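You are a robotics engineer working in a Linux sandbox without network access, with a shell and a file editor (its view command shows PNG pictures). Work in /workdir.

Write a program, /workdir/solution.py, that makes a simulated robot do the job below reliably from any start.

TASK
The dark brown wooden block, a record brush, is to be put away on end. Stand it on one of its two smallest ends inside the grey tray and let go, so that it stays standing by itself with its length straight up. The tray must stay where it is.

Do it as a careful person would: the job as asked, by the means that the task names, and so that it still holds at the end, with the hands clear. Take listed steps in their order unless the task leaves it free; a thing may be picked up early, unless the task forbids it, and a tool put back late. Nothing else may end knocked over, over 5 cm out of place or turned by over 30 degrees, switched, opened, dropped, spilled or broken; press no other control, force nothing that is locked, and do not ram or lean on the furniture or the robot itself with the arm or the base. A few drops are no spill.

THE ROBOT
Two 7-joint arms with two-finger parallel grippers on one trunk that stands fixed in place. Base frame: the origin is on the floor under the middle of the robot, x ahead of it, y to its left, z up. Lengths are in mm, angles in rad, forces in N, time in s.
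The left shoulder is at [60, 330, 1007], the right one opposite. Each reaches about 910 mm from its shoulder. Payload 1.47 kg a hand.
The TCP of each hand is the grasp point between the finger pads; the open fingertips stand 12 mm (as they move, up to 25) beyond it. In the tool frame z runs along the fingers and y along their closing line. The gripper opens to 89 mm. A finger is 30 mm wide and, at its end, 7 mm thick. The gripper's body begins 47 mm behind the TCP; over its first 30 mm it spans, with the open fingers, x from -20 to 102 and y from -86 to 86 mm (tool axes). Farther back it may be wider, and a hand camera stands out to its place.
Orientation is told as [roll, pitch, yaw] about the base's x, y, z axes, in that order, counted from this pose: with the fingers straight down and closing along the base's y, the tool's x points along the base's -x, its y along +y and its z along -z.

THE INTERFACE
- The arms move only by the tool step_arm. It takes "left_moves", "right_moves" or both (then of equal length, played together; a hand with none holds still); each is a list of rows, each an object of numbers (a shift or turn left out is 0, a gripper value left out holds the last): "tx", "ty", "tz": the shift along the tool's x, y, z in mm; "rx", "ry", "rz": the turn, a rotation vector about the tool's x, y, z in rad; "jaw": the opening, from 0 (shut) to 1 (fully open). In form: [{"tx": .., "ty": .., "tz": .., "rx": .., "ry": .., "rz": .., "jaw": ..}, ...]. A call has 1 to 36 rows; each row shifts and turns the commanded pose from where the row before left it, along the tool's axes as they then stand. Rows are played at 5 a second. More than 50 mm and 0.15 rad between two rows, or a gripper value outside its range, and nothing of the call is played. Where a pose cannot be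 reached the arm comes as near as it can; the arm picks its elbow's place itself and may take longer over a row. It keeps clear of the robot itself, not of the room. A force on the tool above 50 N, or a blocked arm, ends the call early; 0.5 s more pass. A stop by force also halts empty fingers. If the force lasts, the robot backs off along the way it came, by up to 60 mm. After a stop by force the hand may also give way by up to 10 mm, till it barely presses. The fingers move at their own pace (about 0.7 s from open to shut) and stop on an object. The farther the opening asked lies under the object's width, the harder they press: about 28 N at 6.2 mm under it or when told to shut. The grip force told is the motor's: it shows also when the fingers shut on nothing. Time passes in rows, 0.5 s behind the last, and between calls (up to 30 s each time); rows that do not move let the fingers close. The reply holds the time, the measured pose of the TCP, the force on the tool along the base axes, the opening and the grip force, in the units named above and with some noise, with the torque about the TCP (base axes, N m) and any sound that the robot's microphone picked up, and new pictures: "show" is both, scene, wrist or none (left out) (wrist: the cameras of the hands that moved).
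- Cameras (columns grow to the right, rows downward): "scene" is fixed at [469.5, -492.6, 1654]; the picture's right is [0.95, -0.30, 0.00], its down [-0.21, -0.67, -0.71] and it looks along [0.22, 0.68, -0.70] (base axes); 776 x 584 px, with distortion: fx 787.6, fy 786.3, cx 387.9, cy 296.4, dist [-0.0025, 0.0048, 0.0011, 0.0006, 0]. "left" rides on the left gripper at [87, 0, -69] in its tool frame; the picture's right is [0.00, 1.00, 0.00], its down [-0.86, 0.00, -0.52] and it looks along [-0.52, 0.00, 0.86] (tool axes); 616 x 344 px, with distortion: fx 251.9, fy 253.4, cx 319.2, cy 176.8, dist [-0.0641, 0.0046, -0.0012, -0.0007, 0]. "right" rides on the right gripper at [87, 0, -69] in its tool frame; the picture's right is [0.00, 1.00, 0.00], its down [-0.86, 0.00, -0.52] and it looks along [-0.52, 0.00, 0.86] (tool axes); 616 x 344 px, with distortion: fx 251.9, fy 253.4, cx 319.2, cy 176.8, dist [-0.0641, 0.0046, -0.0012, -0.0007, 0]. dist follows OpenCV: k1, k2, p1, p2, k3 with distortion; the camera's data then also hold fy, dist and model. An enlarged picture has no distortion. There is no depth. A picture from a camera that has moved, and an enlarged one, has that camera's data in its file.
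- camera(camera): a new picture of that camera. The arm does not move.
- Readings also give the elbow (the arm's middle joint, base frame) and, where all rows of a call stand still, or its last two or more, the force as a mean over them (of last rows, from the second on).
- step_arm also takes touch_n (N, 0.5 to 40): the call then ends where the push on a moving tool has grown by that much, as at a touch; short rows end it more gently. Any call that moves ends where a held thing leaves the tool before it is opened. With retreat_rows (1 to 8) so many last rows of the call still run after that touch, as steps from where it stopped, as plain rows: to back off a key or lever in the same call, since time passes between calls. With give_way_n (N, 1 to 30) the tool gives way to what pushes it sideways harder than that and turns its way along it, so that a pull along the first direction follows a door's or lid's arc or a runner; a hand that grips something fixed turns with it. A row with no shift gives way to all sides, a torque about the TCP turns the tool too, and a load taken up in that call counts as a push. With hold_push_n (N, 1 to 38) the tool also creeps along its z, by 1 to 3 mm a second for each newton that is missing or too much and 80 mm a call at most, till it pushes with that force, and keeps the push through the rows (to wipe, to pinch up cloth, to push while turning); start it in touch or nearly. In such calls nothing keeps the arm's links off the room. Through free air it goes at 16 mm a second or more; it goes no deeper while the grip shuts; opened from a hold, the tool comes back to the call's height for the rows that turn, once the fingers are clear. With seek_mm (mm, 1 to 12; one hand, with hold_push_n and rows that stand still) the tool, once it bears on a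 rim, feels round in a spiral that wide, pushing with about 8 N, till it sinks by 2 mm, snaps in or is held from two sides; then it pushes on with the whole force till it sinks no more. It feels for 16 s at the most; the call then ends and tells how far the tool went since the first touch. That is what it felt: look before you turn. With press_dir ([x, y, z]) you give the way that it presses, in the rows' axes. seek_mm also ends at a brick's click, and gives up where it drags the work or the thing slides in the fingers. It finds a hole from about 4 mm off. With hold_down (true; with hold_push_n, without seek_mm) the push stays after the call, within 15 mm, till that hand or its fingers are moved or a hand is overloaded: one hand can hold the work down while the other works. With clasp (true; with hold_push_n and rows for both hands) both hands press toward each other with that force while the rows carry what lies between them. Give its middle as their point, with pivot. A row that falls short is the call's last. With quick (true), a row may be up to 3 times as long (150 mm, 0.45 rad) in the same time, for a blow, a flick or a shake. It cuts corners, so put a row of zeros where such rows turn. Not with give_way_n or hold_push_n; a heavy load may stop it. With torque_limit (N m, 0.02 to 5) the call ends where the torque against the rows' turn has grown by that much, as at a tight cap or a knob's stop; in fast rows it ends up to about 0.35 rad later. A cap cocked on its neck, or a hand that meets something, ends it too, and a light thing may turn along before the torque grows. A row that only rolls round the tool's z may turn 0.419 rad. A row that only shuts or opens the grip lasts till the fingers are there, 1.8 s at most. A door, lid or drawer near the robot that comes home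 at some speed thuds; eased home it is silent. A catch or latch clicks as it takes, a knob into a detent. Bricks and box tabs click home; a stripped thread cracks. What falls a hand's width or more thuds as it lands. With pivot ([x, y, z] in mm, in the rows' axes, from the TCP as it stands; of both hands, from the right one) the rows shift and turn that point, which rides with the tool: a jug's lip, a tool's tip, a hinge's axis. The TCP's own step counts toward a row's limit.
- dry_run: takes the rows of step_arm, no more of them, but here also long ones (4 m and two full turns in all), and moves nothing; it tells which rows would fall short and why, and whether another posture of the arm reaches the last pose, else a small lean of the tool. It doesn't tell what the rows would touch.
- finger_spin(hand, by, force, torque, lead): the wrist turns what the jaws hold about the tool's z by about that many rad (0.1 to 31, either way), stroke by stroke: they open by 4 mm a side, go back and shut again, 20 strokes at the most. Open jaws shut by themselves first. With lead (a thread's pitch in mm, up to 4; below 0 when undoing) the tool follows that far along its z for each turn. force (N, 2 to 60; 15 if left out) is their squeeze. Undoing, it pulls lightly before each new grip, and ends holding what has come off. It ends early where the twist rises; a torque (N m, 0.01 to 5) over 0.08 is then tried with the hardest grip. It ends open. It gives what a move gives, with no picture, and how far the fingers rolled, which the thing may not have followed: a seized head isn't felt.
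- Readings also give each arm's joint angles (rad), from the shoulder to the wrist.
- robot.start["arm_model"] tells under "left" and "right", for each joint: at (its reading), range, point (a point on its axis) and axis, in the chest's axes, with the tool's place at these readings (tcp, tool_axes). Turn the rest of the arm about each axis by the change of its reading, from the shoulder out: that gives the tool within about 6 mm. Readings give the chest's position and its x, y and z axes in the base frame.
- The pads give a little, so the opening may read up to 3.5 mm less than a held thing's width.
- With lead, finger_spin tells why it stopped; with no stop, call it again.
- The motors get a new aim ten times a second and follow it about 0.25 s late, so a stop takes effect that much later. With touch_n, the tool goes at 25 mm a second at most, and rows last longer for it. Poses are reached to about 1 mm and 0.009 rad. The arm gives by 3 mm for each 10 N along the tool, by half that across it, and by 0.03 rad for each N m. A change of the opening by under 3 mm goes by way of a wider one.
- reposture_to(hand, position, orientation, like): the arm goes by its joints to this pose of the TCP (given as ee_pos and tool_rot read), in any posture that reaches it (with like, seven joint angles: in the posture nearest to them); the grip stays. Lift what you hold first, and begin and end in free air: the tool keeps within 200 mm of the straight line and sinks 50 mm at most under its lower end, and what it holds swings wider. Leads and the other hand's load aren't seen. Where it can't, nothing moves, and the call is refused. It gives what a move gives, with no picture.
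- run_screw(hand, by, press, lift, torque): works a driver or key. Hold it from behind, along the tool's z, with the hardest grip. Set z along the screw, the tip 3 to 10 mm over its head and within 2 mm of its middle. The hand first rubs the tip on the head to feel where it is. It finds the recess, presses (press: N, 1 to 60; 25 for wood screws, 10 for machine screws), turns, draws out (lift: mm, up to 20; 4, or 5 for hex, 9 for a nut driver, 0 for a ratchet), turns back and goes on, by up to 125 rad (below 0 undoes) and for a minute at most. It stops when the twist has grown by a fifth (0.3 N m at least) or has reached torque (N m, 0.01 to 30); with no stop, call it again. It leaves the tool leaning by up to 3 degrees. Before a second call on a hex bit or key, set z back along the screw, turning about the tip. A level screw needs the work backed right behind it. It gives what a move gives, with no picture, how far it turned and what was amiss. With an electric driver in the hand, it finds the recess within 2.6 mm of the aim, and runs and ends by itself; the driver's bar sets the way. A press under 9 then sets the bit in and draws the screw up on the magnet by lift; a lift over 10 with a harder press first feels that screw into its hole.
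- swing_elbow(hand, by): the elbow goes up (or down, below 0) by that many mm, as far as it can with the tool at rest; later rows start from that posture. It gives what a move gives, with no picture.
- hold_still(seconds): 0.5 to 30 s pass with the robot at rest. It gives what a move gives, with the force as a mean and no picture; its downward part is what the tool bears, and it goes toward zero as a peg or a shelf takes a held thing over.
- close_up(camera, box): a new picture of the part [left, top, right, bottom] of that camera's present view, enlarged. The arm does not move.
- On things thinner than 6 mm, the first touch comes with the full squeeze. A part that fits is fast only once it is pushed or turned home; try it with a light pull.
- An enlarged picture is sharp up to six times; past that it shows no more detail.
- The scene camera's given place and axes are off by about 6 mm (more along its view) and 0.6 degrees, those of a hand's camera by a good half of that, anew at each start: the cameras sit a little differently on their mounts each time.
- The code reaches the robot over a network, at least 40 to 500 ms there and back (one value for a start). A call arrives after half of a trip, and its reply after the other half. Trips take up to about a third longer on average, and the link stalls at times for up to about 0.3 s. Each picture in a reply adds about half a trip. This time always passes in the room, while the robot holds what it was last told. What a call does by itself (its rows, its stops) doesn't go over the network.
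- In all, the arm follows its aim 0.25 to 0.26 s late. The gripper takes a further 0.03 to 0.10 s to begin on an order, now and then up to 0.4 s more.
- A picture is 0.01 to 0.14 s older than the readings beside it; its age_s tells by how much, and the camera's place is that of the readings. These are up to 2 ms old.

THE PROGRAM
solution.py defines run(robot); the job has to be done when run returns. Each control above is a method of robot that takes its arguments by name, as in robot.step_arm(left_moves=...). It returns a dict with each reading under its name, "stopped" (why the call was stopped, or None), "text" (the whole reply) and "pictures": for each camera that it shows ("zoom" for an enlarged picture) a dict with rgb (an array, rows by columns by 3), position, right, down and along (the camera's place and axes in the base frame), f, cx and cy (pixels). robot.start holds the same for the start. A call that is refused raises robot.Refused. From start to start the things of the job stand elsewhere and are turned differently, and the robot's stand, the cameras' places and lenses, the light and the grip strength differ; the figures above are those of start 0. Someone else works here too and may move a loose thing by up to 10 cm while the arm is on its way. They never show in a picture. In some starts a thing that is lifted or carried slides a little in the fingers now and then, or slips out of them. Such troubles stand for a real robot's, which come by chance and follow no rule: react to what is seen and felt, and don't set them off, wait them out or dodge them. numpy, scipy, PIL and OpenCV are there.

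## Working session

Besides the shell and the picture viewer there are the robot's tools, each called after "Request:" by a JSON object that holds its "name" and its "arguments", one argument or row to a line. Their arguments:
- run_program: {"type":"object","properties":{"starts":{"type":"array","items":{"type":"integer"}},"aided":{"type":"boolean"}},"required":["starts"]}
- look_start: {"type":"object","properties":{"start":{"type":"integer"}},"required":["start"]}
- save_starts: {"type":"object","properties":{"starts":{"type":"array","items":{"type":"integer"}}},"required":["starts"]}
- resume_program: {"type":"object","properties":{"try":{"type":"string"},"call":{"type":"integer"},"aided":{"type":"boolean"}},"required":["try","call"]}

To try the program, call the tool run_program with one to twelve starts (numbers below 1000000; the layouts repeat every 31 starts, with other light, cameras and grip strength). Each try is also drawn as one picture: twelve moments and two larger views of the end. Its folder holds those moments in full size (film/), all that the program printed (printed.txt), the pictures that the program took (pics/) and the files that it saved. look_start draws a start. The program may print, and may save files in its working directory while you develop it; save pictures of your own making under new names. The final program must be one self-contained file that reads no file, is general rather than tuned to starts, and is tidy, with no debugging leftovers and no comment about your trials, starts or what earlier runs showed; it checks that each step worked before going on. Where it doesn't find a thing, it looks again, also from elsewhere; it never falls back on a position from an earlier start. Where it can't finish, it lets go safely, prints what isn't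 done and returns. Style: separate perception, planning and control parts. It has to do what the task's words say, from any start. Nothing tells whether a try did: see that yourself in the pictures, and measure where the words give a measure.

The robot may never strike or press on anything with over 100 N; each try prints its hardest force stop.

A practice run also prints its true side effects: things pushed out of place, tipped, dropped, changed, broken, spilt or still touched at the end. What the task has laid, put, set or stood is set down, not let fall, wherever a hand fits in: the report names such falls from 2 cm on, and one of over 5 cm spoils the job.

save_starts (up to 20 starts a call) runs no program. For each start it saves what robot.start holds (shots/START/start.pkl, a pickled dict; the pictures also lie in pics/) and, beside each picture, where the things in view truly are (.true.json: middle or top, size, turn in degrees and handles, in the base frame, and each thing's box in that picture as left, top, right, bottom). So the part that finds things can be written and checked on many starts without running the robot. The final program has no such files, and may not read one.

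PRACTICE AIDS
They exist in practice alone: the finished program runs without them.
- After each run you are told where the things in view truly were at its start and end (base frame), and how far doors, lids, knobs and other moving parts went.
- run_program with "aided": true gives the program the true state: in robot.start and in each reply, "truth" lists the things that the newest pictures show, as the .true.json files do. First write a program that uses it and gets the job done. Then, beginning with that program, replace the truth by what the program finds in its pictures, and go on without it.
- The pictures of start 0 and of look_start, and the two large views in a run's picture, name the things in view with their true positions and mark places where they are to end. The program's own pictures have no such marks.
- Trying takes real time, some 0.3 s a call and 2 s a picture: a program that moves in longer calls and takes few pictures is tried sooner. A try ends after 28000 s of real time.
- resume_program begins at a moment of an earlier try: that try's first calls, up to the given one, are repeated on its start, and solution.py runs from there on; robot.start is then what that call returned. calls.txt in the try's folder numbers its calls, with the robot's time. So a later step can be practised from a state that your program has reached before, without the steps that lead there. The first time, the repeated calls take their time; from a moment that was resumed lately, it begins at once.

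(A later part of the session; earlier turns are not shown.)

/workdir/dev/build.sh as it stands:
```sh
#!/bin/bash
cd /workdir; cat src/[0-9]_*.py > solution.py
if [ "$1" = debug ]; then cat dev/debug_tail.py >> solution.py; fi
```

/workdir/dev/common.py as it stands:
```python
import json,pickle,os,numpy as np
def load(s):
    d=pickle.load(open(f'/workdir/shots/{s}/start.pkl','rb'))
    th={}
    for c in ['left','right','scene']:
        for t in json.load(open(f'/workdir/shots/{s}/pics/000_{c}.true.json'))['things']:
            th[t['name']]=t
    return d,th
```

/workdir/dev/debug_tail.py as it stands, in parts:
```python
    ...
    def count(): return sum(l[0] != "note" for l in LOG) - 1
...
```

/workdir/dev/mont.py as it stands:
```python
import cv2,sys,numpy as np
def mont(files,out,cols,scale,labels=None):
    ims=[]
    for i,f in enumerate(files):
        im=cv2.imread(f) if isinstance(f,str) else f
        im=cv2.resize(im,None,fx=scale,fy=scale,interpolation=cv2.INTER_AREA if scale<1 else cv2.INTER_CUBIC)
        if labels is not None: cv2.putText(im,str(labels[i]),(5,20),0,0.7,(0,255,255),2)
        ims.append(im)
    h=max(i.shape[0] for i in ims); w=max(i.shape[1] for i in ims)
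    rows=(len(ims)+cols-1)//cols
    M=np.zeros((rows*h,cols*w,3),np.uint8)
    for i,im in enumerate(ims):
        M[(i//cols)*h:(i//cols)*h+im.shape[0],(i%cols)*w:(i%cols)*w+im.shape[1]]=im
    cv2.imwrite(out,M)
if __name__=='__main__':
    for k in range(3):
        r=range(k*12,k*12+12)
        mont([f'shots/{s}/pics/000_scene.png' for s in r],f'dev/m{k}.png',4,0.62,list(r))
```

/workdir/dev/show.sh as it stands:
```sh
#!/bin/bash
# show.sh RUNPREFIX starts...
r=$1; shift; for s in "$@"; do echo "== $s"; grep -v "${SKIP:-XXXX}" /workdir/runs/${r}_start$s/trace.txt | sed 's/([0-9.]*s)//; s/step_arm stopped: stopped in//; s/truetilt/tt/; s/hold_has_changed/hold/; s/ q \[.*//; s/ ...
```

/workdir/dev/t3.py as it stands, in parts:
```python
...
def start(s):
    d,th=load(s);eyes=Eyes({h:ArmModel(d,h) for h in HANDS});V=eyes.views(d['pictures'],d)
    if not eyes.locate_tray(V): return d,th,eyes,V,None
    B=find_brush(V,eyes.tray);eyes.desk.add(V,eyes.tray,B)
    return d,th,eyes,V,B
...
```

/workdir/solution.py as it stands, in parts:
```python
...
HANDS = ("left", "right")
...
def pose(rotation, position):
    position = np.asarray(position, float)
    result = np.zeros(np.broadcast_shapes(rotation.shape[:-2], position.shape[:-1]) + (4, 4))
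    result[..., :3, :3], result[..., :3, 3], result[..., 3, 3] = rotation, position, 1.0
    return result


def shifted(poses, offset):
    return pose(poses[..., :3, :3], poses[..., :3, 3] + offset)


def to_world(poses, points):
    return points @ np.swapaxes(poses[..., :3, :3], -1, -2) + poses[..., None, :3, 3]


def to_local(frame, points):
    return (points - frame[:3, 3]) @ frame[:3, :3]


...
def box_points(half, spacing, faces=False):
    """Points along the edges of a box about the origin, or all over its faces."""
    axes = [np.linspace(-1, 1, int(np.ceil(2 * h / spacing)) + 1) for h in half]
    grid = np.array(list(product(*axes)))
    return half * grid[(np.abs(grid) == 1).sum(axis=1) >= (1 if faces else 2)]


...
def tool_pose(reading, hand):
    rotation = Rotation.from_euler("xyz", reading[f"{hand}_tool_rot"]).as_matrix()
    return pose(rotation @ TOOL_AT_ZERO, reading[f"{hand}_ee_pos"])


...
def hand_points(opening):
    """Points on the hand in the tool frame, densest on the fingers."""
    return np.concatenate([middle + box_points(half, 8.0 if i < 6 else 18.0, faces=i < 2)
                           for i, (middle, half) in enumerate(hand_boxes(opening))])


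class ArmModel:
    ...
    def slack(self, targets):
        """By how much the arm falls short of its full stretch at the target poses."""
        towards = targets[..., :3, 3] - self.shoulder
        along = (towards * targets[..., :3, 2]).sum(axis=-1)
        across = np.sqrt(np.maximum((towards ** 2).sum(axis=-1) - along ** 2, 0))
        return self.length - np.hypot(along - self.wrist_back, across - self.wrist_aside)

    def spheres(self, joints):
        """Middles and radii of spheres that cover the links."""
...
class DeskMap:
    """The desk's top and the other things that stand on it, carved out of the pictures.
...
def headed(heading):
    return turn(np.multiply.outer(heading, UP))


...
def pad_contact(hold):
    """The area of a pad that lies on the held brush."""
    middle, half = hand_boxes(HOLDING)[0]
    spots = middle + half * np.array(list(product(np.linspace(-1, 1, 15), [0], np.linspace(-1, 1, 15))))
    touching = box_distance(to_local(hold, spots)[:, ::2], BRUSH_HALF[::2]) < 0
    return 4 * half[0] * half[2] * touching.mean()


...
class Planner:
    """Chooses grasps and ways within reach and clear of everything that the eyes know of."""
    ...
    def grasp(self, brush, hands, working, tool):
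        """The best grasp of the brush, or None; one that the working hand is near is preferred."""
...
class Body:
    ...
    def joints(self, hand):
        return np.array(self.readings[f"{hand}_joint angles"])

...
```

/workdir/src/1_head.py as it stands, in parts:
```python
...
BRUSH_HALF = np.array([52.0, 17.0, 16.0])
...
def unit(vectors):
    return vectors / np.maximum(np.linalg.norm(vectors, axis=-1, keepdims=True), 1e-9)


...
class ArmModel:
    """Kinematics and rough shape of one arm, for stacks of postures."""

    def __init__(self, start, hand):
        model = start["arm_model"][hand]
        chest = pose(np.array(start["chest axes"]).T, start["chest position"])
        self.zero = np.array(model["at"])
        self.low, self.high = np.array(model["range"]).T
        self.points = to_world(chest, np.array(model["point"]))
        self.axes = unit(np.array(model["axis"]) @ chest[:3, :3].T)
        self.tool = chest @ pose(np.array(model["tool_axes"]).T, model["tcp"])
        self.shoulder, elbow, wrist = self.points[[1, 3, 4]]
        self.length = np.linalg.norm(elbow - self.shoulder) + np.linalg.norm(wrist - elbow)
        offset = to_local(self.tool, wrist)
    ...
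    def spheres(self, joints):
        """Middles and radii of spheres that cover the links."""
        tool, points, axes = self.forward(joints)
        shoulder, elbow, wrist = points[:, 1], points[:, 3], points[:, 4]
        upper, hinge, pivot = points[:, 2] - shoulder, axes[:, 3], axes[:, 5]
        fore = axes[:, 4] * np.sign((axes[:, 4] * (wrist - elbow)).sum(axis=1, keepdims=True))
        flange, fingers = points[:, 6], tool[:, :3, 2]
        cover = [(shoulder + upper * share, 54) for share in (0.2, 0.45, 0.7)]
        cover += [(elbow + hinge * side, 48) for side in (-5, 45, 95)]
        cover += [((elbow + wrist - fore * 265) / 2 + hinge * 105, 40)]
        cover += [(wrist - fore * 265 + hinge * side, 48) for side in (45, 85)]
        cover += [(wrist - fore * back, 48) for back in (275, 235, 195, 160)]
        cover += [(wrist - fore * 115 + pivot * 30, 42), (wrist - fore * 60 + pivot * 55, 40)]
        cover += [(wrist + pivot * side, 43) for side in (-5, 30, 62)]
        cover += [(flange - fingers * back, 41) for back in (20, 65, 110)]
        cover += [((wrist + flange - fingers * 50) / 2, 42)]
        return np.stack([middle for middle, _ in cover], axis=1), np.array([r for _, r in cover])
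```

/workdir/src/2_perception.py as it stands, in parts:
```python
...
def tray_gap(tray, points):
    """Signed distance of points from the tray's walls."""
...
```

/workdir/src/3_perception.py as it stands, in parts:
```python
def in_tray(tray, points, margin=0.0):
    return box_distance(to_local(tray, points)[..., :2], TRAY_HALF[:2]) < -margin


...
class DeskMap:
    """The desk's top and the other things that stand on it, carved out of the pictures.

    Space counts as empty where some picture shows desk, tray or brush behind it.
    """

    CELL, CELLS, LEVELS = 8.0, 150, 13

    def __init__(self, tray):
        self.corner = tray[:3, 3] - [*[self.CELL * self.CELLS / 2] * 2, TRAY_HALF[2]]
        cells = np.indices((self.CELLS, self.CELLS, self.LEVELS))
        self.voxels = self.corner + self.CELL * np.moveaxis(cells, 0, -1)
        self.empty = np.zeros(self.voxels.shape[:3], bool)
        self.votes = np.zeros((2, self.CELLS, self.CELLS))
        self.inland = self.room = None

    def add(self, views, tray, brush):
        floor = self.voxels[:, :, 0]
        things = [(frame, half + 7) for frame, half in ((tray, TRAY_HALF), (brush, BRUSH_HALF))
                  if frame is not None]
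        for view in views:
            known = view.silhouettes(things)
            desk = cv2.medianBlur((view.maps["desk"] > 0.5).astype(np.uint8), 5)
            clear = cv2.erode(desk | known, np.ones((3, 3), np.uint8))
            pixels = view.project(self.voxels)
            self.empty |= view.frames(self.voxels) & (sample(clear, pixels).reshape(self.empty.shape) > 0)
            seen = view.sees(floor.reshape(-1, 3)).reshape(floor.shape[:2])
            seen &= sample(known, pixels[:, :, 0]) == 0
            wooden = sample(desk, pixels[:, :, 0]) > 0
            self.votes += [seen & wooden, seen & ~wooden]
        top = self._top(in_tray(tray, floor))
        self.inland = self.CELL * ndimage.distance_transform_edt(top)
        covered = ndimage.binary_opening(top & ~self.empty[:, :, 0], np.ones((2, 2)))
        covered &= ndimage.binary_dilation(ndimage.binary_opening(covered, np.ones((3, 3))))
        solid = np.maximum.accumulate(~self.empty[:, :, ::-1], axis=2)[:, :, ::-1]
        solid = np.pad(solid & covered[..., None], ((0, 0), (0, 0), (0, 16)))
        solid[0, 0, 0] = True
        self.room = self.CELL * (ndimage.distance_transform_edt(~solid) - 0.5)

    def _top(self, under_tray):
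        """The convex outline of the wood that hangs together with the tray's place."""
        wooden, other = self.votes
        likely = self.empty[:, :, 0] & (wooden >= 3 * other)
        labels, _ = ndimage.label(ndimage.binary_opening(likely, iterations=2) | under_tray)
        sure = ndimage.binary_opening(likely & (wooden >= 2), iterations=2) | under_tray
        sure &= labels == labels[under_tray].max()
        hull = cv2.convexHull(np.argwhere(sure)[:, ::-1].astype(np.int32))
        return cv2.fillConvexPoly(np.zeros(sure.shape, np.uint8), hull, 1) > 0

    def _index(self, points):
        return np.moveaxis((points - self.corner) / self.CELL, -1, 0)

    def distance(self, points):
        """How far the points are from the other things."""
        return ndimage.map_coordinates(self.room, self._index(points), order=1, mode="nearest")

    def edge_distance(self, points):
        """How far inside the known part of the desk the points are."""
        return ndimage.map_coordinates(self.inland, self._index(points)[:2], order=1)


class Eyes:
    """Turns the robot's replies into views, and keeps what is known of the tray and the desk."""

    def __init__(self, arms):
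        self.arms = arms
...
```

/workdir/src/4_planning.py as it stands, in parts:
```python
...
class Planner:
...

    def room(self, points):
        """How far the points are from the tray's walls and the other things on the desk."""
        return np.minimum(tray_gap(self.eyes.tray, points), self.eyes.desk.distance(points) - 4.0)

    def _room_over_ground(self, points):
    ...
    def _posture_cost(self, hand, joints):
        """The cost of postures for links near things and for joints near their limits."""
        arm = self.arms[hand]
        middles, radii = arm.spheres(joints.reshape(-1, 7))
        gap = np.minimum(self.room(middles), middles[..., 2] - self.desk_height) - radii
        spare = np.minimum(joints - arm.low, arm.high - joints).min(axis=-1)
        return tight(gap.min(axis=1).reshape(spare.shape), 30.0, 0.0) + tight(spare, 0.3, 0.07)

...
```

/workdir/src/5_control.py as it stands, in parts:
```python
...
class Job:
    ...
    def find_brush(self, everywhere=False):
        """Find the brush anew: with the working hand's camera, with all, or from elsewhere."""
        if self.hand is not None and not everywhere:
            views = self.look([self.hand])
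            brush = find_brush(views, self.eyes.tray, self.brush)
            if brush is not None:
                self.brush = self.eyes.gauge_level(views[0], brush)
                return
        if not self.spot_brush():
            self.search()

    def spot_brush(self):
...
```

View /workdir/dev/m4.png

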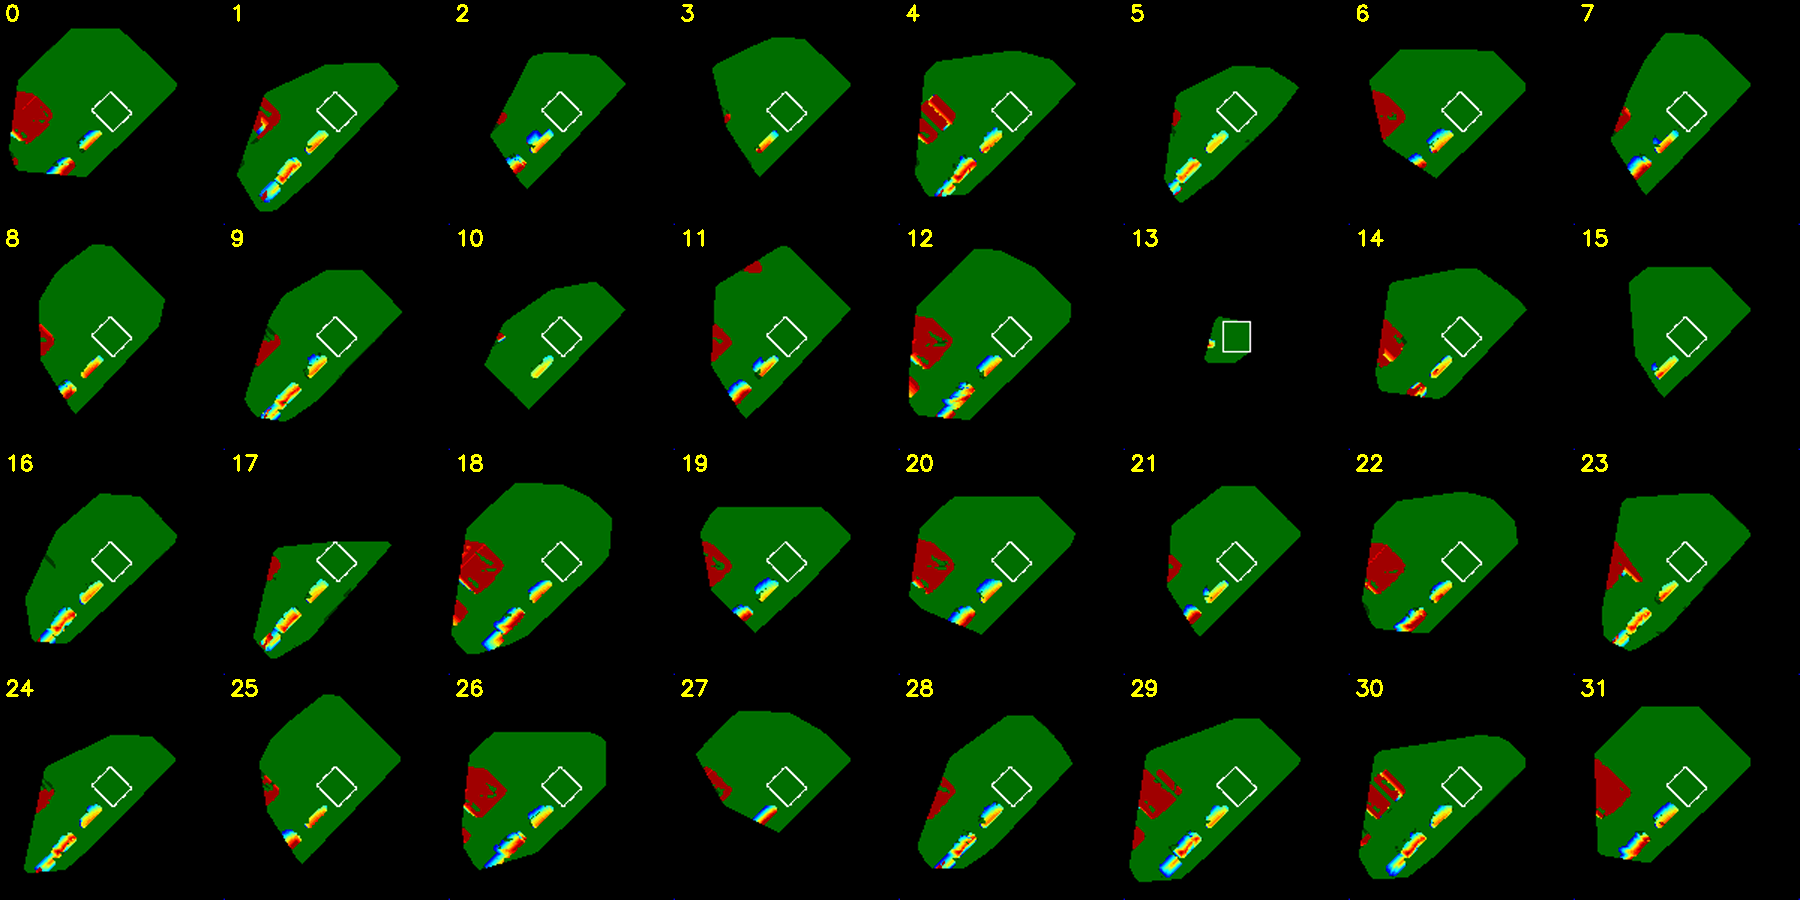

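```bash
cd /workdir && python3 - <<'EOF'
p='src/3_perception.py'; s=open(p).read()
def rep(old,new):
    global s
    assert s.count(old)==1,(s.count(old),old); s=s.replace(old,new)
rep('''        self.inland = self.room = None
''','''        self.trodden = in_tray(tray, self.voxels[:, :, 0])
        self.inland = self.offshore = self.room = None
''')
rep('''        top = self._top(in_tray(tray, floor))
        self.inland = self.CELL * ndimage.distance_transform_edt(top)
''','''        if brush is not None:
            self.trodden |= np.linalg.norm(floor[..., :2] - brush[:2, 3], axis=-1) < BRUSH_HALF[1]
        top = self._top(in_tray(tray, floor))
        self.inland = self.CELL * ndimage.distance_transform_edt(top)
        self.offshore = self.CELL * ndimage.distance_transform_edt(~self._workspace(top))
''')
a=s.index('    def _top(self'); b=s.index('    def _index(self')
s=s[:a]+'''    def _top(self, under_tray):
        """The convex outline of the wood that hangs together with the tray's place."""
        wooden, other = self.votes
        likely = self.empty[:, :, 0] & (wooden >= 3 * other)
        labels, _ = ndimage.label(ndimage.binary_opening(likely, iterations=2) | under_tray)
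        sure = ndimage.binary_opening(likely & (wooden >= 2), iterations=2)
        return self._hull(np.argwhere(sure & (labels == labels[under_tray].max()) | self.trodden))

    def _workspace(self, top):
        """The desk's top together with the space in front of the edge that faces the robot."""
        cells, robot = np.argwhere(top), self._index(np.zeros(3))[:2]
        facing = unit(robot - cells[np.linalg.norm(cells - robot, axis=1).argmin()])
        return self._hull(np.concatenate([cells, cells + self.CELLS * facing]))

    def _hull(self, cells):
        hull = cv2.convexHull(cells[:, ::-1].astype(np.int32))
        return cv2.fillConvexPoly(np.zeros((self.CELLS, self.CELLS), np.uint8), hull, 1) > 0

'''+s[b:]
rep('''        return ndimage.map_coordinates(self.inland, self._index(points)[:2], order=1)
''','''        return ndimage.map_coordinates(self.inland, self._index(points)[:2], order=1)

    def wall_distance(self, points):
        """How far the points are from a wall, which may stand close behind or beside the desk."""
        cells = self._index(points)[:2]
        return self.WALL_GAP - ndimage.map_coordinates(self.offshore, cells, order=1, mode="nearest")
''')
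rep('''    CELL, CELLS, LEVELS = 8.0, 150, 13
''','''    CELL, CELLS, LEVELS = 8.0, 150, 13
    WALL_GAP = 48.0
''')
open(p,'w').write(s)

p='src/4_planning.py'; s=open(p).read()
rep('''    def room(self, points):
        """How far the points are from the tray's walls and the other things on the desk."""
        return np.minimum(tray_gap(self.eyes.tray, points), self.eyes.desk.distance(points) - 4.0)
''','''    def _room_on_desk(self, points):
        return np.minimum(tray_gap(self.eyes.tray, points), self.eyes.desk.distance(points) - 4.0)

    def room(self, points):
        """How far the points are from the tray's rim, the other things and the room's walls."""
        return np.minimum(self._room_on_desk(points), self.eyes.desk.wall_distance(points))
''')
rep('''        gap = np.minimum(self.room(middles), middles[..., 2] - self.desk_height) - radii
''','''        gap = np.minimum(self._room_on_desk(middles), middles[..., 2] - self.desk_height)
        wrist = slice(-arm.WRIST_SPHERES, None)
        gap[:, wrist] = np.minimum(gap[:, wrist], self.eyes.desk.wall_distance(middles[:, wrist]) + 5)
        gap -= radii
''')
open(p,'w').write(s)
p='src/1_head.py'; s=open(p).read()
rep('''for stacks of postures."""

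''','''for stacks of postures."""

    WRIST_SPHERES = 7

''')
rep('''"""Middles and radii of spheres that cover the links."""''','''"""Middles and radii of spheres that cover the links; those of the wrist come last."""''')
open(p,'w').write(s)
EOF
dev/build.sh; cat dev/t6.py; dev/show.sh 008 5 7 | grep -E "survey|find_brush" | head -12
```

```text
import sys,time;sys.path.insert(0,'/workdir')
from solution import *
from t3 import start
def holdtxt(H):
    T = np.linalg.inv(H); return "depth %.0f h %.0f slant %.0f area %.0f" % (T[0, 3] + 52, T[2, 3] + 16, np.degrees(np.arctan2(-T[2, 2], T[0, 2])), pad_contact(H))
t0=time.time();P=None
print(len(hand_points(89.)))
for s in map(int,sys.argv[1:]):
    d,th,eyes,V,B=start(s)
    b=th['record brush'];t=th['recycling tray']
    B=pose(headed(np.radians(b['yaw'])),b['centre']);eyes.tray=pose(headed(np.radians(t['yaw'])),t['centre'])
    t0=time.time()
    if P is None: P=Planner(eyes.arms,eyes);print('pinches',len(P.pinches.costs),time.time()-t0);t0=time.time()
    P.arms,P.eyes=eyes.arms,eyes
    g=P.grasp(B,HANDS if s%31!=13 else ['left'],None,tool_pose(d,'left'));t1=time.time()
    if g is None: print(s,'NONE',t1-t0);continue
    sk = np.degrees(np.arccos(min(1, abs((g.tool @ g.hold)[:3, 0] @ B[:3, 0]))))
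    lo,q=P.lookout(g.hand,g.tool[:3,3],g.tool[:3,:3]);gl=P.can_glide(g,lo,q,B)
    W=P._carries(g.hand,g.tool,g.joints,g.hold,*P._standing_places(g.hand));t2=time.time()
    L=P._carries(g.hand,g.tool,g.joints,g.hold,*P._lying_places(g.hand,g.tool@g.hold));t3=time.time()
    txt=''
    if W:
        c=W[0];qq,m=P.arms[g.hand].follow(np.array([[*c.path,c.goal]]),g.joints)
        txt='aside %.0f off %.0f j7 %.2f slack %.0f post %.1f lift %.0f top %.0f'%(np.degrees(np.arctan2(c.goal[1,2],c.goal[0,2])-bearing(P.arms[g.hand].shoulder,c.goal[:3,3])),np.linalg.norm((c.goal@g.hold)[:2,3]-t['centre'][:2]),qq[0,-1,6],P.arms[g.hand].slack(c.goal),P._posture_cost(g.hand,qq).max(),c.path[0,2,3]-g.tool[2,3],c.path[-1,2,3]-c.goal[2,3])
    print(s,"%s %s skew %.0f open %.0f slack %.0f gap %.1f post %.1f" % (g.hand, holdtxt(g.hold), sk, g.opening, P.arms[g.hand].slack(g.tool), P.room(to_world(g.tool, hand_points(g.opening))).min(),P._posture_cost(g.hand,g.joints[None])[0]),gl,'|',len(W),txt,'| lay',len(L),'t %.1f %.1f %.1f'%(t1-t0,t2-t1,t3-t2))
#0 survey : [787.2 -72.3 871.1] yaw 122 el 0.0 | err [-6.8 0.7 5.1] yaw 0.0 tt 0 tray [-6.7 1.5 5.1]
#7 find_brush : [793.4 -73.4 871.1] yaw 124 el 0.0 | err [-0.6 -0.4 5.1] yaw 2.1 tt 0 tray [-0.4 0.4 5.1]
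#9 find_brush : [ 873.3 -129. 871.1] yaw 126 el 0.0 | err [-1.7 -0. 5.1] yaw 3.0 tt 0 tray [-0.4 0.4 5.1]
#17 find_brush : [ 874.7 -131.1 871.1] yaw 124 el 0.0 | err [-0.3 -2.1 5.1] yaw 1.3 tt 0 tray [-0.4 0.4 5.1]
#19 find_brush : [ 874.8 -129.5 863.2] yaw 124 el 0.0 | err [-0.2 -0.5 -2.8] yaw 0.8 tt 0 tray [-0.4 0.4 -2.8]
#33 find_brush : [879.8 -28.2 863.2] yaw 173 el 0.0 | err [ 1.8 -0.2 -3.8] yaw -0.6 tt 90 tray [-0.4 0.4 -2.8]
#39 find_brush : [881.8 -28. 863.2] yaw 174 el 0.0 | err [ 3.8 0. -3.8] yaw -0.2 tt 90 tray [ 2.9 2.9 -2.8]
#41 find_brush : [878.8 -28.3 863.2] yaw 173 el 0.0 | err [ 0.8 -0.3 -3.8] yaw -0.9 tt 90 tray [ 2.9 2.9 -2.8]
#69 find_brush : [717.3 83.8 903.2] yaw -139 el -90.0 | err [ 0.3 1.8 -2.8] yaw 82.9 tt 90 tray [-2.5 2.1 -2.8]
#0 survey : [821.4 -0.5 865.3] yaw 27 el 0.0 | err [ 0.4 -1.5 -0.7] yaw -1.5 tt 0 tray [ 0.1 -1.5 -0.7]
#7 find_brush : [820.2 0.5 866.2] yaw 29 el 0.0 | err [-0.8 -0.5 0.2] yaw 0.4 tt 0 tray [-0.7 1.3 0.2]
#9 find_brush : [869.2 80.4 866.2] yaw 29 el 0.0 | err [-0.8 0.4 0.2] yaw -1.0 tt 0 tray [-0.7 0.7 0.2]
```

```bash
cd /workdir/dev && (timeout 560 python3 t6.py $(seq 0 15) > /tmp/a.txt 2>&1 &  timeout 560 python3 t6.py $(seq 16 30) > /tmp/b.txt 2>&1; wait); cat /tmp/a.txt /tmp/b.txt | cut -c1-200
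```

```text
548
pinches 5663 0.3701493740081787
0 left depth 14 h 30 slant 32 area 709 skew 0 open 89 slack 38 gap 40.4 post 1.8 True | 6 aside 41 off 0 j7 -1.85 slack 185 post 1.8 lift 35 top 81 | lay 6 t 0.3 0.4 0.2
1 right depth 6 h 38 slant 45 area 422 skew 0 open 46 slack 45 gap 5.5 post 1.8 True | 6 aside -20 off 0 j7 -2.21 slack 49 post 1.8 lift 85 top 81 | lay 6 t 1.9 0.5 0.2
2 right depth 22 h 31 slant 38 area 723 skew 0 open 89 slack 145 gap 48.0 post 1.8 True | 6 aside 41 off 0 j7 2.00 slack 45 post 1.8 lift 35 top 81 | lay 6 t 0.7 0.4 0.2
3 left depth 22 h 32 slant 45 area 709 skew 0 open 89 slack 110 gap 19.5 post 1.8 True | 6 aside -41 off 0 j7 1.43 slack 221 post 1.8 lift 85 top 81 | lay 6 t 0.7 0.4 0.2
4 right depth 14 h 30 slant 32 area 709 skew 12 open 89 slack 36 gap 48.0 post 1.8 True | 6 aside 30 off 0 j7 2.25 slack 57 post 1.8 lift 35 top 81 | lay 6 t 0.3 0.4 0.2
5 left depth 22 h 31 slant 38 area 723 skew 6 open 89 slack 46 gap 11.7 post 1.8 True | 6 aside 51 off 0 j7 -1.64 slack 97 post 1.8 lift 35 top 81 | lay 6 t 0.5 0.4 0.2
6 right depth 6 h 28 slant 27 area 626 skew 42 open 89 slack 15 gap 48.0 post 1.8 True | 6 aside 20 off 0 j7 2.43 slack 41 post 1.8 lift 35 top 81 | lay 6 t 0.1 0.4 0.2
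7 right depth 22 h 38 slant 45 area 471 skew 6 open 60 slack 75 gap 8.0 post 1.8 True | 6 aside 41 off 0 j7 1.79 slack 66 post 1.8 lift 85 top 81 | lay 6 t 1.8 0.6 0.2
8 left depth 22 h 30 slant 32 area 752 skew 18 open 89 slack 42 gap 11.4 post 1.8 True | 6 aside 41 off 0 j7 -1.81 slack 145 post 1.8 lift 35 top 81 | lay 6 t 0.3 0.4 0.2
9 left depth 22 h 32 slant 45 area 709 skew 6 open 60 slack 99 gap 11.8 post 1.8 True | 6 aside -41 off 0 j7 1.52 slack 179 post 1.8 lift 35 top 81 | lay 6 t 1.5 0.6 0.2
10 right depth 6 h 28 slant 27 area 626 skew 36 open 89 slack 24 gap 48.0 post 1.8 True | 2 aside -10 off 24 j7 -2.63 slack 22 post 2.3 lift 35 top 81 | lay 6 t 0.1 0.4 0.2
11 left depth -2 h 36 slant 32 area 335 skew 48 open 89 slack 24 gap 13.5 post 1.8 True | 6 aside 41 off 0 j7 -1.87 slack 142 post 1.8 lift 35 top 81 | lay 6 t 0.2 0.6 0.3
12 left depth 6 h 30 slant 32 area 607 skew 30 open 89 slack 28 gap 22.1 post 1.8 True | 6 aside 41 off 0 j7 -1.87 slack 141 post 1.8 lift 35 top 81 | lay 6 t 0.2 0.5 0.3
13 left depth 14 h 30 slant 32 area 709 skew 12 open 89 slack 32 gap 38.4 post 1.8 True | 6 aside 41 off 0 j7 -2.00 slack 111 post 1.8 lift 35 top 81 | lay 6 t 0.3 0.5 0.2
14 right depth 22 h 31 slant 38 area 723 skew 0 open 89 slack 103 gap 48.0 post 1.8 True | 6 aside 41 off 0 j7 1.93 slack 61 post 1.8 lift 35 top 81 | lay 6 t 0.9 0.5 0.2
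15 left depth 14 h 30 slant 32 area 709 skew 6 open 89 slack 31 gap 29.7 post 1.8 True | 6 aside -41 off 0 j7 1.83 slack 185 post 1.8 lift 35 top 81 | lay 6 t 0.3 0.4 0.2
548
pinches 5663 0.46739697456359863
16 right depth 22 h 31 slant 38 area 723 skew 0 open 89 slack 52 gap 18.8 post 1.8 True | 6 aside 41 off 0 j7 1.92 slack 54 post 1.8 lift 35 top 81 | lay 6 t 1.0 0.4 0.2
17 left depth 22 h 31 slant 38 area 723 skew 24 open 89 slack 34 gap 10.1 post 1.8 True | 6 aside 41 off 0 j7 -1.80 slack 96 post 1.8 lift 85 top 81 | lay 6 t 0.3 0.6 0.2
18 right depth 14 h 28 slant 27 area 743 skew 24 open 89 slack 28 gap 24.2 post 1.8 True | 6 aside 20 off 0 j7 2.54 slack 43 post 1.8 lift 35 top 81 | lay 6 t 0.2 0.5 0.2
19 left depth 6 h 28 slant 27 area 626 skew 24 open 72 slack 19 gap 13.9 post 1.8 True | 6 aside 30 off 0 j7 -2.13 slack 95 post 1.8 lift 35 top 81 | lay 6 t 0.1 0.4 0.2
20 left depth 6 h 30 slant 32 area 607 skew 12 open 89 slack 14 gap 10.9 post 1.8 True | 6 aside -41 off 0 j7 1.88 slack 119 post 1.8 lift 35 top 81 | lay 6 t 0.2 0.3 0.3
21 right depth 6 h 30 slant 32 area 607 skew 6 open 89 slack 190 gap 6.9 post 1.8 True | 6 aside -30 off 0 j7 -2.14 slack 49 post 1.8 lift 85 top 81 | lay 6 t 2.9 0.5 0.2
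22 left depth 22 h 31 slant 38 area 723 skew 0 open 89 slack 68 gap 22.9 post 1.8 True | 6 aside 41 off 0 j7 -1.68 slack 204 post 1.8 lift 35 top 81 | lay 6 t 0.6 0.5 0.2
23 left depth 22 h 37 slant 38 area 490 skew 0 open 52 slack 41 gap 9.0 post 1.8 True | 6 aside -41 off 0 j7 1.63 slack 184 post 1.8 lift 85 top 81 | lay 6 t 1.1 0.4 0.2
24 right depth 22 h 31 slant 38 area 723 skew 0 open 89 slack 71 gap 48.0 post 1.8 True | 6 aside -31 off 0 j7 -2.01 slack 72 post 1.8 lift 35 top 81 | lay 6 t 0.7 0.6 0.2
25 right depth 14 h 30 slant 32 area 709 skew 30 open 89 slack 32 gap 24.8 post 1.8 True | 6 aside -30 off 0 j7 -2.15 slack 51 post 1.8 lift 35 top 81 | lay 6 t 0.1 0.5 0.2
26 right depth 22 h 31 slant 38 area 723 skew 0 open 89 slack 63 gap 17.1 post 1.8 True | 6 aside 10 off 0 j7 2.56 slack 91 post 1.8 lift 35 top 81 | lay 6 t 0.7 0.4 0.2
27 NONE 0.14355206489562988
28 left depth 22 h 31 slant 38 area 723 skew 0 open 89 slack 80 gap 12.9 post 1.8 True | 6 aside -31 off 0 j7 1.82 slack 180 post 1.8 lift 35 top 81 | lay 6 t 1.2 0.5 0.2
29 left depth 22 h 31 slant 38 area 723 skew 0 open 89 slack 81 gap 13.8 post 1.8 True | 6 aside -41 off 0 j7 1.77 slack 162 post 1.8 lift 35 top 81 | lay 6 t 0.5 0.6 0.2
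30 right depth -2 h 28 slant 27 area 485 skew 24 open 72 slack 8 gap 11.0 post 1.8 True | 6 aside -10 off 0 j7 -2.64 slack 35 post 1.8 lift 35 top 81 | lay 6 t 0.1 0.6 0.2
```

```bash
cd /workdir && python3 - <<'EOF'
p='src/3_perception.py'; s=open(p).read()
def rep(old,new):
    global s
    assert s.count(old)==1,(s.count(old),old); s=s.replace(old,new)
rep('''        self.inland = self.CELL * ndimage.distance_transform_edt(top)
        self.offshore = self.CELL * ndimage.distance_transform_edt(~self._workspace(top))
''','''        self.inland, self.leeway = self._depth(top), self._depth(self._workspace(top))
''')
rep('self.inland = self.offshore = self.room = None','self.inland = self.leeway = self.room = None')
rep('''    def _index(self''','''    def _depth(self, region):
        """How far inside a region each cell lies; below zero outside."""
        return self.CELL * (ndimage.distance_transform_edt(region)
                            - ndimage.distance_transform_edt(~region))

    def _index(self''')
rep('''self.WALL_GAP - ndimage.map_coordinates(self.offshore,''','''self.WALL_GAP + ndimage.map_coordinates(self.leeway,''')
open(p,'w').write(s)
EOF
dev/build.sh; cd dev; python3 t6.py 27 6 10 30 13 17 11 | cut -c1-200; python3 - <<'EOF'
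import sys;sys.path.insert(0,'/workdir')
from solution import *
from common import load
np.set_printoptions(precision=0,suppress=True)
for s in range(31):
    d,th=load(s);t=th['recycling tray'];b=th['record brush'];D=pose(headed(np.radians(t['yaw'])),t['centre'])
    print(s,t['centre'][:2],t['yaw'],'brush in desk frame',to_local(D,np.array(b['centre']))[:2],(b['yaw']-t['yaw'])%180)
EOF
```

```text
548
pinches 5663 0.41820669174194336
27 NONE 0.17445111274719238
6 right depth -2 h 30 slant 32 area 471 skew 48 open 89 slack 23 gap 63.8 post 0.0 True | 6 aside 30 off 0 j7 2.20 slack 47 post 0.0 lift 35 top 81 | lay 6 t 0.1 0.5 0.2
10 right depth 6 h 28 slant 27 area 626 skew 36 open 89 slack 24 gap 56.7 post 0.0 True | 2 aside -10 off 24 j7 -2.63 slack 22 post 0.5 lift 35 top 81 | lay 6 t 0.1 0.4 0.2
30 right depth -2 h 28 slant 27 area 485 skew 24 open 72 slack 8 gap 11.0 post 0.0 True | 6 aside -10 off 0 j7 -2.64 slack 35 post 0.0 lift 35 top 81 | lay 6 t 0.1 0.4 0.2
13 left depth 14 h 30 slant 32 area 709 skew 12 open 89 slack 32 gap 38.4 post 0.0 True | 6 aside 41 off 0 j7 -2.00 slack 111 post 0.0 lift 35 top 81 | lay 6 t 0.1 0.4 0.2
17 right depth 22 h 30 slant 32 area 752 skew 30 open 89 slack 35 gap 25.5 post 0.0 True | 6 aside 10 off 24 j7 2.73 slack 36 post 0.1 lift 35 top 81 | lay 6 t 0.1 0.6 0.2
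11 right depth 6 h 28 slant 27 area 626 skew 42 open 89 slack 12 gap 71.7 post 0.0 True | 6 aside -10 off 0 j7 -2.60 slack 46 post 0.0 lift 35 top 81 | lay 6 t 0.1 0.4 0.1
0 [651.0, 155.0] 45.0 brush in desk frame [  49. -284.] 105.0
1 [757.0, 120.0] 45.0 brush in desk frame [  -4. -106.] 8.0
2 [721.0, 85.0] 45.0 brush in desk frame [ -93. -212.] 161.0
3 [651.0, 155.0] 45.0 brush in desk frame [152. -71.] 162.0
4 [651.0, 155.0] 45.0 brush in desk frame [  58. -252.] 9.0
5 [721.0, 85.0] 45.0 brush in desk frame [ -60. -163.] 77.0
6 [686.0, 120.0] 45.0 brush in desk frame [   6. -294.] 78.0
7 [721.0, 85.0] 45.0 brush in desk frame [  11. -130.] 164.0
8 [686.0, 120.0] 45.0 brush in desk frame [ -65. -215.] 53.0
9 [686.0, 120.0] 45.0 brush in desk frame [  -7. -154.] 132.0
10 [721.0, 155.0] 45.0 brush in desk frame [  15. -196.] 36.0
11 [686.0, 120.0] 45.0 brush in desk frame [  51. -222.] 47.0
12 [686.0, 120.0] 45.0 brush in desk frame [ -25. -252.] 59.0
13 [670.0, 0.0] 0.0 brush in desk frame [  14. -296.] 167.0
14 [651.0, 155.0] 45.0 brush in desk frame [   1. -218.] 159.0
15 [651.0, 156.0] 45.0 brush in desk frame [ 158. -233.] 138.0
16 [686.0, 120.0] 45.0 brush in desk frame [  42. -188.] 145.0
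17 [757.0, 120.0] 45.0 brush in desk frame [ -53. -138.] 50.0
18 [686.0, 120.0] 45.0 brush in desk frame [  72. -156.] 30.0
19 [721.0, 85.0] 45.0 brush in desk frame [ 162. -124.] 70.0
20 [721.0, 155.0] 45.0 brush in desk frame [ 134. -171.] 160.0
21 [686.0, 120.0] 45.0 brush in desk frame [ -57. -106.] 174.0
22 [651.0, 155.0] 45.0 brush in desk frame [  70. -227.] 110.0
23 [686.0, 191.0] 45.0 brush in desk frame [  60. -128.] 177.0
24 [686.0, 120.0] 45.0 brush in desk frame [ -47. -230.] 15.0
25 [686.0, 120.0] 45.0 brush in desk frame [  -2. -269.] 33.0
26 [686.0, 120.0] 45.0 brush in desk frame [  13. -132.] 19.0
27 [545.0, 262.0] 45.0 brush in desk frame [ 152. -325.] 16.0
28 [686.0, 120.0] 45.0 brush in desk frame [ -21. -173.] 141.0
29 [686.0, 120.0] 45.0 brush in desk frame [187. -94.] 119.0
30 [721.0, 85.0] 45.0 brush in desk frame [ 100. -131.] 28.0
```

```bash
cd /workdir/dev && cat > t22.py <<'EOF'
import sys,time;sys.path.insert(0,'/workdir')
from solution import *
from t3 import start
np.set_printoptions(precision=0,suppress=True,linewidth=200)
def holdtxt(H):
    T = np.linalg.inv(H); return "depth %.0f h %.0f slant %.0f area %.0f" % (T[0, 3] + 52, T[2, 3] + 16, np.degrees(np.arctan2(-T[2, 2], T[0, 2])), pad_contact(H))
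d,th,eyes,V,B=start(27)
b=th['record brush'];t=th['recycling tray'];D=pose(headed(np.radians(t['yaw'])),[*t['centre'][:2],850])
print('est',to_local(D,B[:3,3]),eyes.tray[:3,3]-t['centre'])
for x in range(-300,300,50): print(x,eyes.desk.wall_distance(to_world(D,np.array([[x,y,0.] for y in (-330,-350,-370,-390,-410)]))))
P=Planner(eyes.arms,eyes)
B=pose(headed(np.radians(b['yaw'])),b['centre'])
for gap in (48,56,64,72,90,300):
  DeskMap.WALL_GAP=gap
  for hand in HANDS:
    g=P.grasp(B,[hand],None,tool_pose(d,'left'))
    if g is None: print(gap,hand,'NONE');continue
    sk = np.degrees(np.arccos(min(1, abs((g.tool @ g.hold)[:3, 0] @ B[:3, 0]))))
    Pp=to_local(D,to_world(g.tool,hand_points(g.opening)));m,r=P.arms[hand].spheres(g.joints[None]);M=to_local(D,m[0]);i=(M[:,1]-r).argmin()
    print(gap,"%s %s skew %.0f open %.0f slack %.0f" % (g.hand, holdtxt(g.hold), sk, g.opening, P.arms[g.hand].slack(g.tool)),'outermost',Pp[Pp[:,1].argmin()],M[i]-[0,r[i],0])
EOF
python3 t22.py
```

```text
est [ 147. -320.   19.] [-2. -1.  3.]
-300 [ 68.  42.  22.   2. -18.]
-250 [ 68.  40.  21.   2. -18.]
-200 [ 68.  42.  22.   2. -18.]
-150 [ 68.  40.  21.   2. -18.]
-100 [ 68.  42.  22.   2. -18.]
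-50 [ 68.  41.  22.   2. -18.]
0 [ 68.  41.  21.   2. -18.]
50 [ 68.  42.  22.   2. -18.]
100 [ 62.  36.  17.  -1. -20.]
150 [ 57.  31.  12.  -6. -26.]
200 [ 34.  15.  -3. -22. -41.]
250 [ 18.  -0. -19. -38. -57.]
48 left NONE
48 right NONE
56 left depth 30 h 40 slant 27 area 325 skew 30 open 72 slack 11 outermost [  88. -397.   71.] [  -3. -333.  118.]
56 right NONE
64 left depth 22 h 34 slant 27 area 548 skew 36 open 89 slack 25 outermost [  69. -395.   68.] [  -3. -319.  112.]
64 right NONE
72 left depth 14 h 34 slant 27 area 524 skew 36 open 89 slack 29 outermost [  61. -395.   68.] [ -11. -319.  112.]
72 right NONE
90 left depth 14 h 34 slant 27 area 524 skew 36 open 89 slack 29 outermost [  61. -395.   68.] [ -11. -319.  112.]
90 right NONE
300 left depth 14 h 34 slant 27 area 524 skew 36 open 89 slack 29 outermost [  61. -395.   68.] [ -11. -319.  112.]
300 right NONE
```

Request:
{"name": "look_start", "arguments": {
  "start": 27
}}

```text
clock: 0.0
left_ee_pos: [363.9, 286.0, 1099.4]
left_tool_rot: [0.0, 0.0, 0.0]
left_force: [-0.6, 0.2, 0.2]
left_moment: [-0.01, -0.01, -0.01]
left_grip_width: 88.7
left_finger_force: 0.1
left_joint angles: [1.161, -0.796, -0.627, 2.154, -0.435, 1.669, -2.496]
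left_elbow: [17.6, 509.7, 1243.2]
right_ee_pos: [385.8, -67.4, 1116.6]
right_tool_rot: [0.0, 0.0, 0.0]
right_force: [0.2, 0.5, -0.3]
right_moment: [-0.01, 0.03, 0.02]
right_grip_width: 88.6
right_finger_force: 0.1
right_joint angles: [0.635, -0.19, 0.038, 1.815, 0.007, 1.517, -2.47]
right_elbow: [56.6, -331.4, 1302.7]
chest position: [0.1, 0.1, 1007.1]
chest axes: [[1.0, -0.0002, 0.0], [0.0002, 1.0, 0.0], [0.0, 0.0, 1.0]]
pictures: runs/015_start27/pics/000_scene.png, runs/015_start27/pics/000_right.png, runs/015_start27/pics/000_left.png
```

```bash
cd /workdir && sed -i 's/WALL_GAP = 48.0/WALL_GAP = 62.0/' src/3_perception.py && dev/build.sh && cd dev && cat > t23.py <<'EOF'
# Monte Carlo: which resting poses have no grasp
import sys,time,pickle;sys.path.insert(0,'/workdir')
from solution import *
from t3 import start
np.set_printoptions(precision=0,suppress=True,linewidth=200)
kind=sys.argv[1];N=int(sys.argv[2]);rng=np.random.default_rng(1);P=None;res=[]
def world(s):
    d,th,eyes,V,B=start(s)
    b=th['record brush'];t=th['recycling tray'];D=pose(headed(np.radians(t['yaw'])),[*t['centre'][:2],850])
    eyes.tray=pose(headed(np.radians(t['yaw'])),t['centre']);m=eyes.desk
    L=to_local(D,m.voxels[:,:,0]);top=(L[...,0]>-148)&(L[...,0]<476)&(L[...,1]>-345)
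    m.inland,m.leeway=m._depth(top),m._depth(m._workspace(top))
    return d,eyes,D,pose(headed(np.radians(b['yaw'])),b['centre'])
if __name__=='__main__':
 for s in map(int,sys.argv[3:]):
    d,eyes,D,B0=world(s)
    if P is None: P=Planner(eyes.arms,eyes)
    P.arms,P.eyes=eyes.arms,eyes;k=0
    while k<N:
        a=rng.uniform(0,2*np.pi)
        if kind=='move': B=shifted(B0,rng.uniform(50,100)*headed(a)[:,0])
        elif kind=='drop':
            c=B0[:3,3]+rng.uniform(.3,.8)*(eyes.tray[:3,3]-B0[:3,3]);B=pose(headed(rng.uniform(0,np.pi)),np.r_[c[:2]+rng.normal(0,60,2),866])
        else: B=pose(headed(rng.uniform(0,np.pi)),np.r_[eyes.tray[:2,3]+rng.uniform(-60,60,2),870])
        L=to_local(D,B[:3,3]);pts=to_world(B,box_points(BRUSH_HALF,3))
        if L[0]<-130 or L[1]<-328 or tray_gap(eyes.tray,pts).min()<0 or eyes.desk.distance(pts).min()<0 or in_tray(eyes.tray,B[:3,3])!=(kind=='tray'): continue
        k+=1
        g=P.grasp(B,HANDS if s%31!=13 else ['left'],None,tool_pose(d,'left'))
        res.append((s,B,g is not None))
        if g is None: print(s,'NONE',L[:2],round(np.degrees(np.arctan2(*(B[:3,0]@D[:3,:3])[1::-1]))%180),'gap %.0f'%tray_gap(eyes.tray,pts).min(),'dist',np.array([np.linalg.norm((B[:3,3]-a.shoulder)[:2]) for a in P.arms.values()]),flush=True)
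 print(kind,'feasible',sum(r[2] for r in res),'of',len(res));pickle.dump(res,open(f'/tmp/mc_{kind}.pkl','wb'))
EOF
(timeout 570 python3 t23.py move 8 $(seq 0 30) > /tmp/a.txt 2>&1 &  (timeout 280 python3 t23.py drop 5 $(seq 0 2 30) > /tmp/b.txt 2>&1; timeout 280 python3 t23.py tray 8 0 1 2 6 10 13 > /tmp/c.txt 2>&1); wait); cat /tmp/a.txt /tmp/b.txt /tmp/c.txt
```

```text
1 NONE [ 86. -93.] 8 gap 7 dist [851. 936.]
4 NONE [ 139. -261.] 9 gap 182 dist [912. 961.]
4 NONE [ 101. -297.] 9 gap 210 dist [927. 939.]
6 NONE [  92. -294.] 78 gap 170 dist [966. 951.]
6 NONE [  70. -267.] 78 gap 143 dist [932. 919.]
10 NONE [ 110. -175.] 36 gap 87 dist [891. 968.]
10 NONE [  89. -182.] 36 gap 80 dist [886. 950.]
10 NONE [ 100. -186.] 36 gap 89 dist [894. 962.]
10 NONE [  66. -224.] 36 gap 111 dist [912. 944.]
10 NONE [  58. -275.] 36 gap 161 dist [954. 956.]
11 NONE [  71. -269.] 47 gap 150 dist [934. 920.]
11 NONE [ 119. -225.] 47 gap 123 dist [915. 947.]
11 NONE [ 129. -238.] 47 gap 139 dist [931. 961.]
12 NONE [  17. -285.] 59 gap 162 dist [930. 879.]
12 NONE [  71. -271.] 59 gap 148 dist [937. 921.]
15 NONE [ 189. -272.] 138 gap 175 dist [ 946. 1012.]
17 NONE [ -10. -226.] 50 gap 105 dist [929. 896.]
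18 NONE [ 106. -203.] 30 gap 112 dist [889. 927.]
18 NONE [ 131. -168.] 30 gap 94 dist [870. 939.]
18 NONE [ 130. -220.] 30 gap 138 dist [915. 955.]
20 NONE [ 132. -231.] 160 gap 128 dist [ 950. 1008.]
20 NONE [ 203. -180.] 160 gap 112 dist [ 946. 1059.]
20 NONE [ 212. -165.] 160 gap 109 dist [ 938. 1063.]
20 NONE [ 127. -232.] 160 gap 128 dist [ 948. 1003.]
25 NONE [  87. -289.] 33 gap 182 dist [960. 944.]
30 NONE [ 120. -185.] 28 gap 104 dist [924. 952.]
30 NONE [ 133. -190.] 28 gap 115 dist [934. 966.]
30 NONE [ 174. -127.] 28 gap 78 dist [899. 982.]
move feasible 220 of 248
4 NONE [ 199. -259.] 10 gap 192 dist [ 940. 1016.]
20 NONE [ 58. -94.] 174 gap 2 dist [794. 895.]
20 NONE [ 152. -162.] 53 gap 96 dist [ 901. 1004.]
drop feasible 77 of 80
2 NONE [ 9. 46.] 3 gap 1 dist [667. 781.]
tray feasible 47 of 48
```

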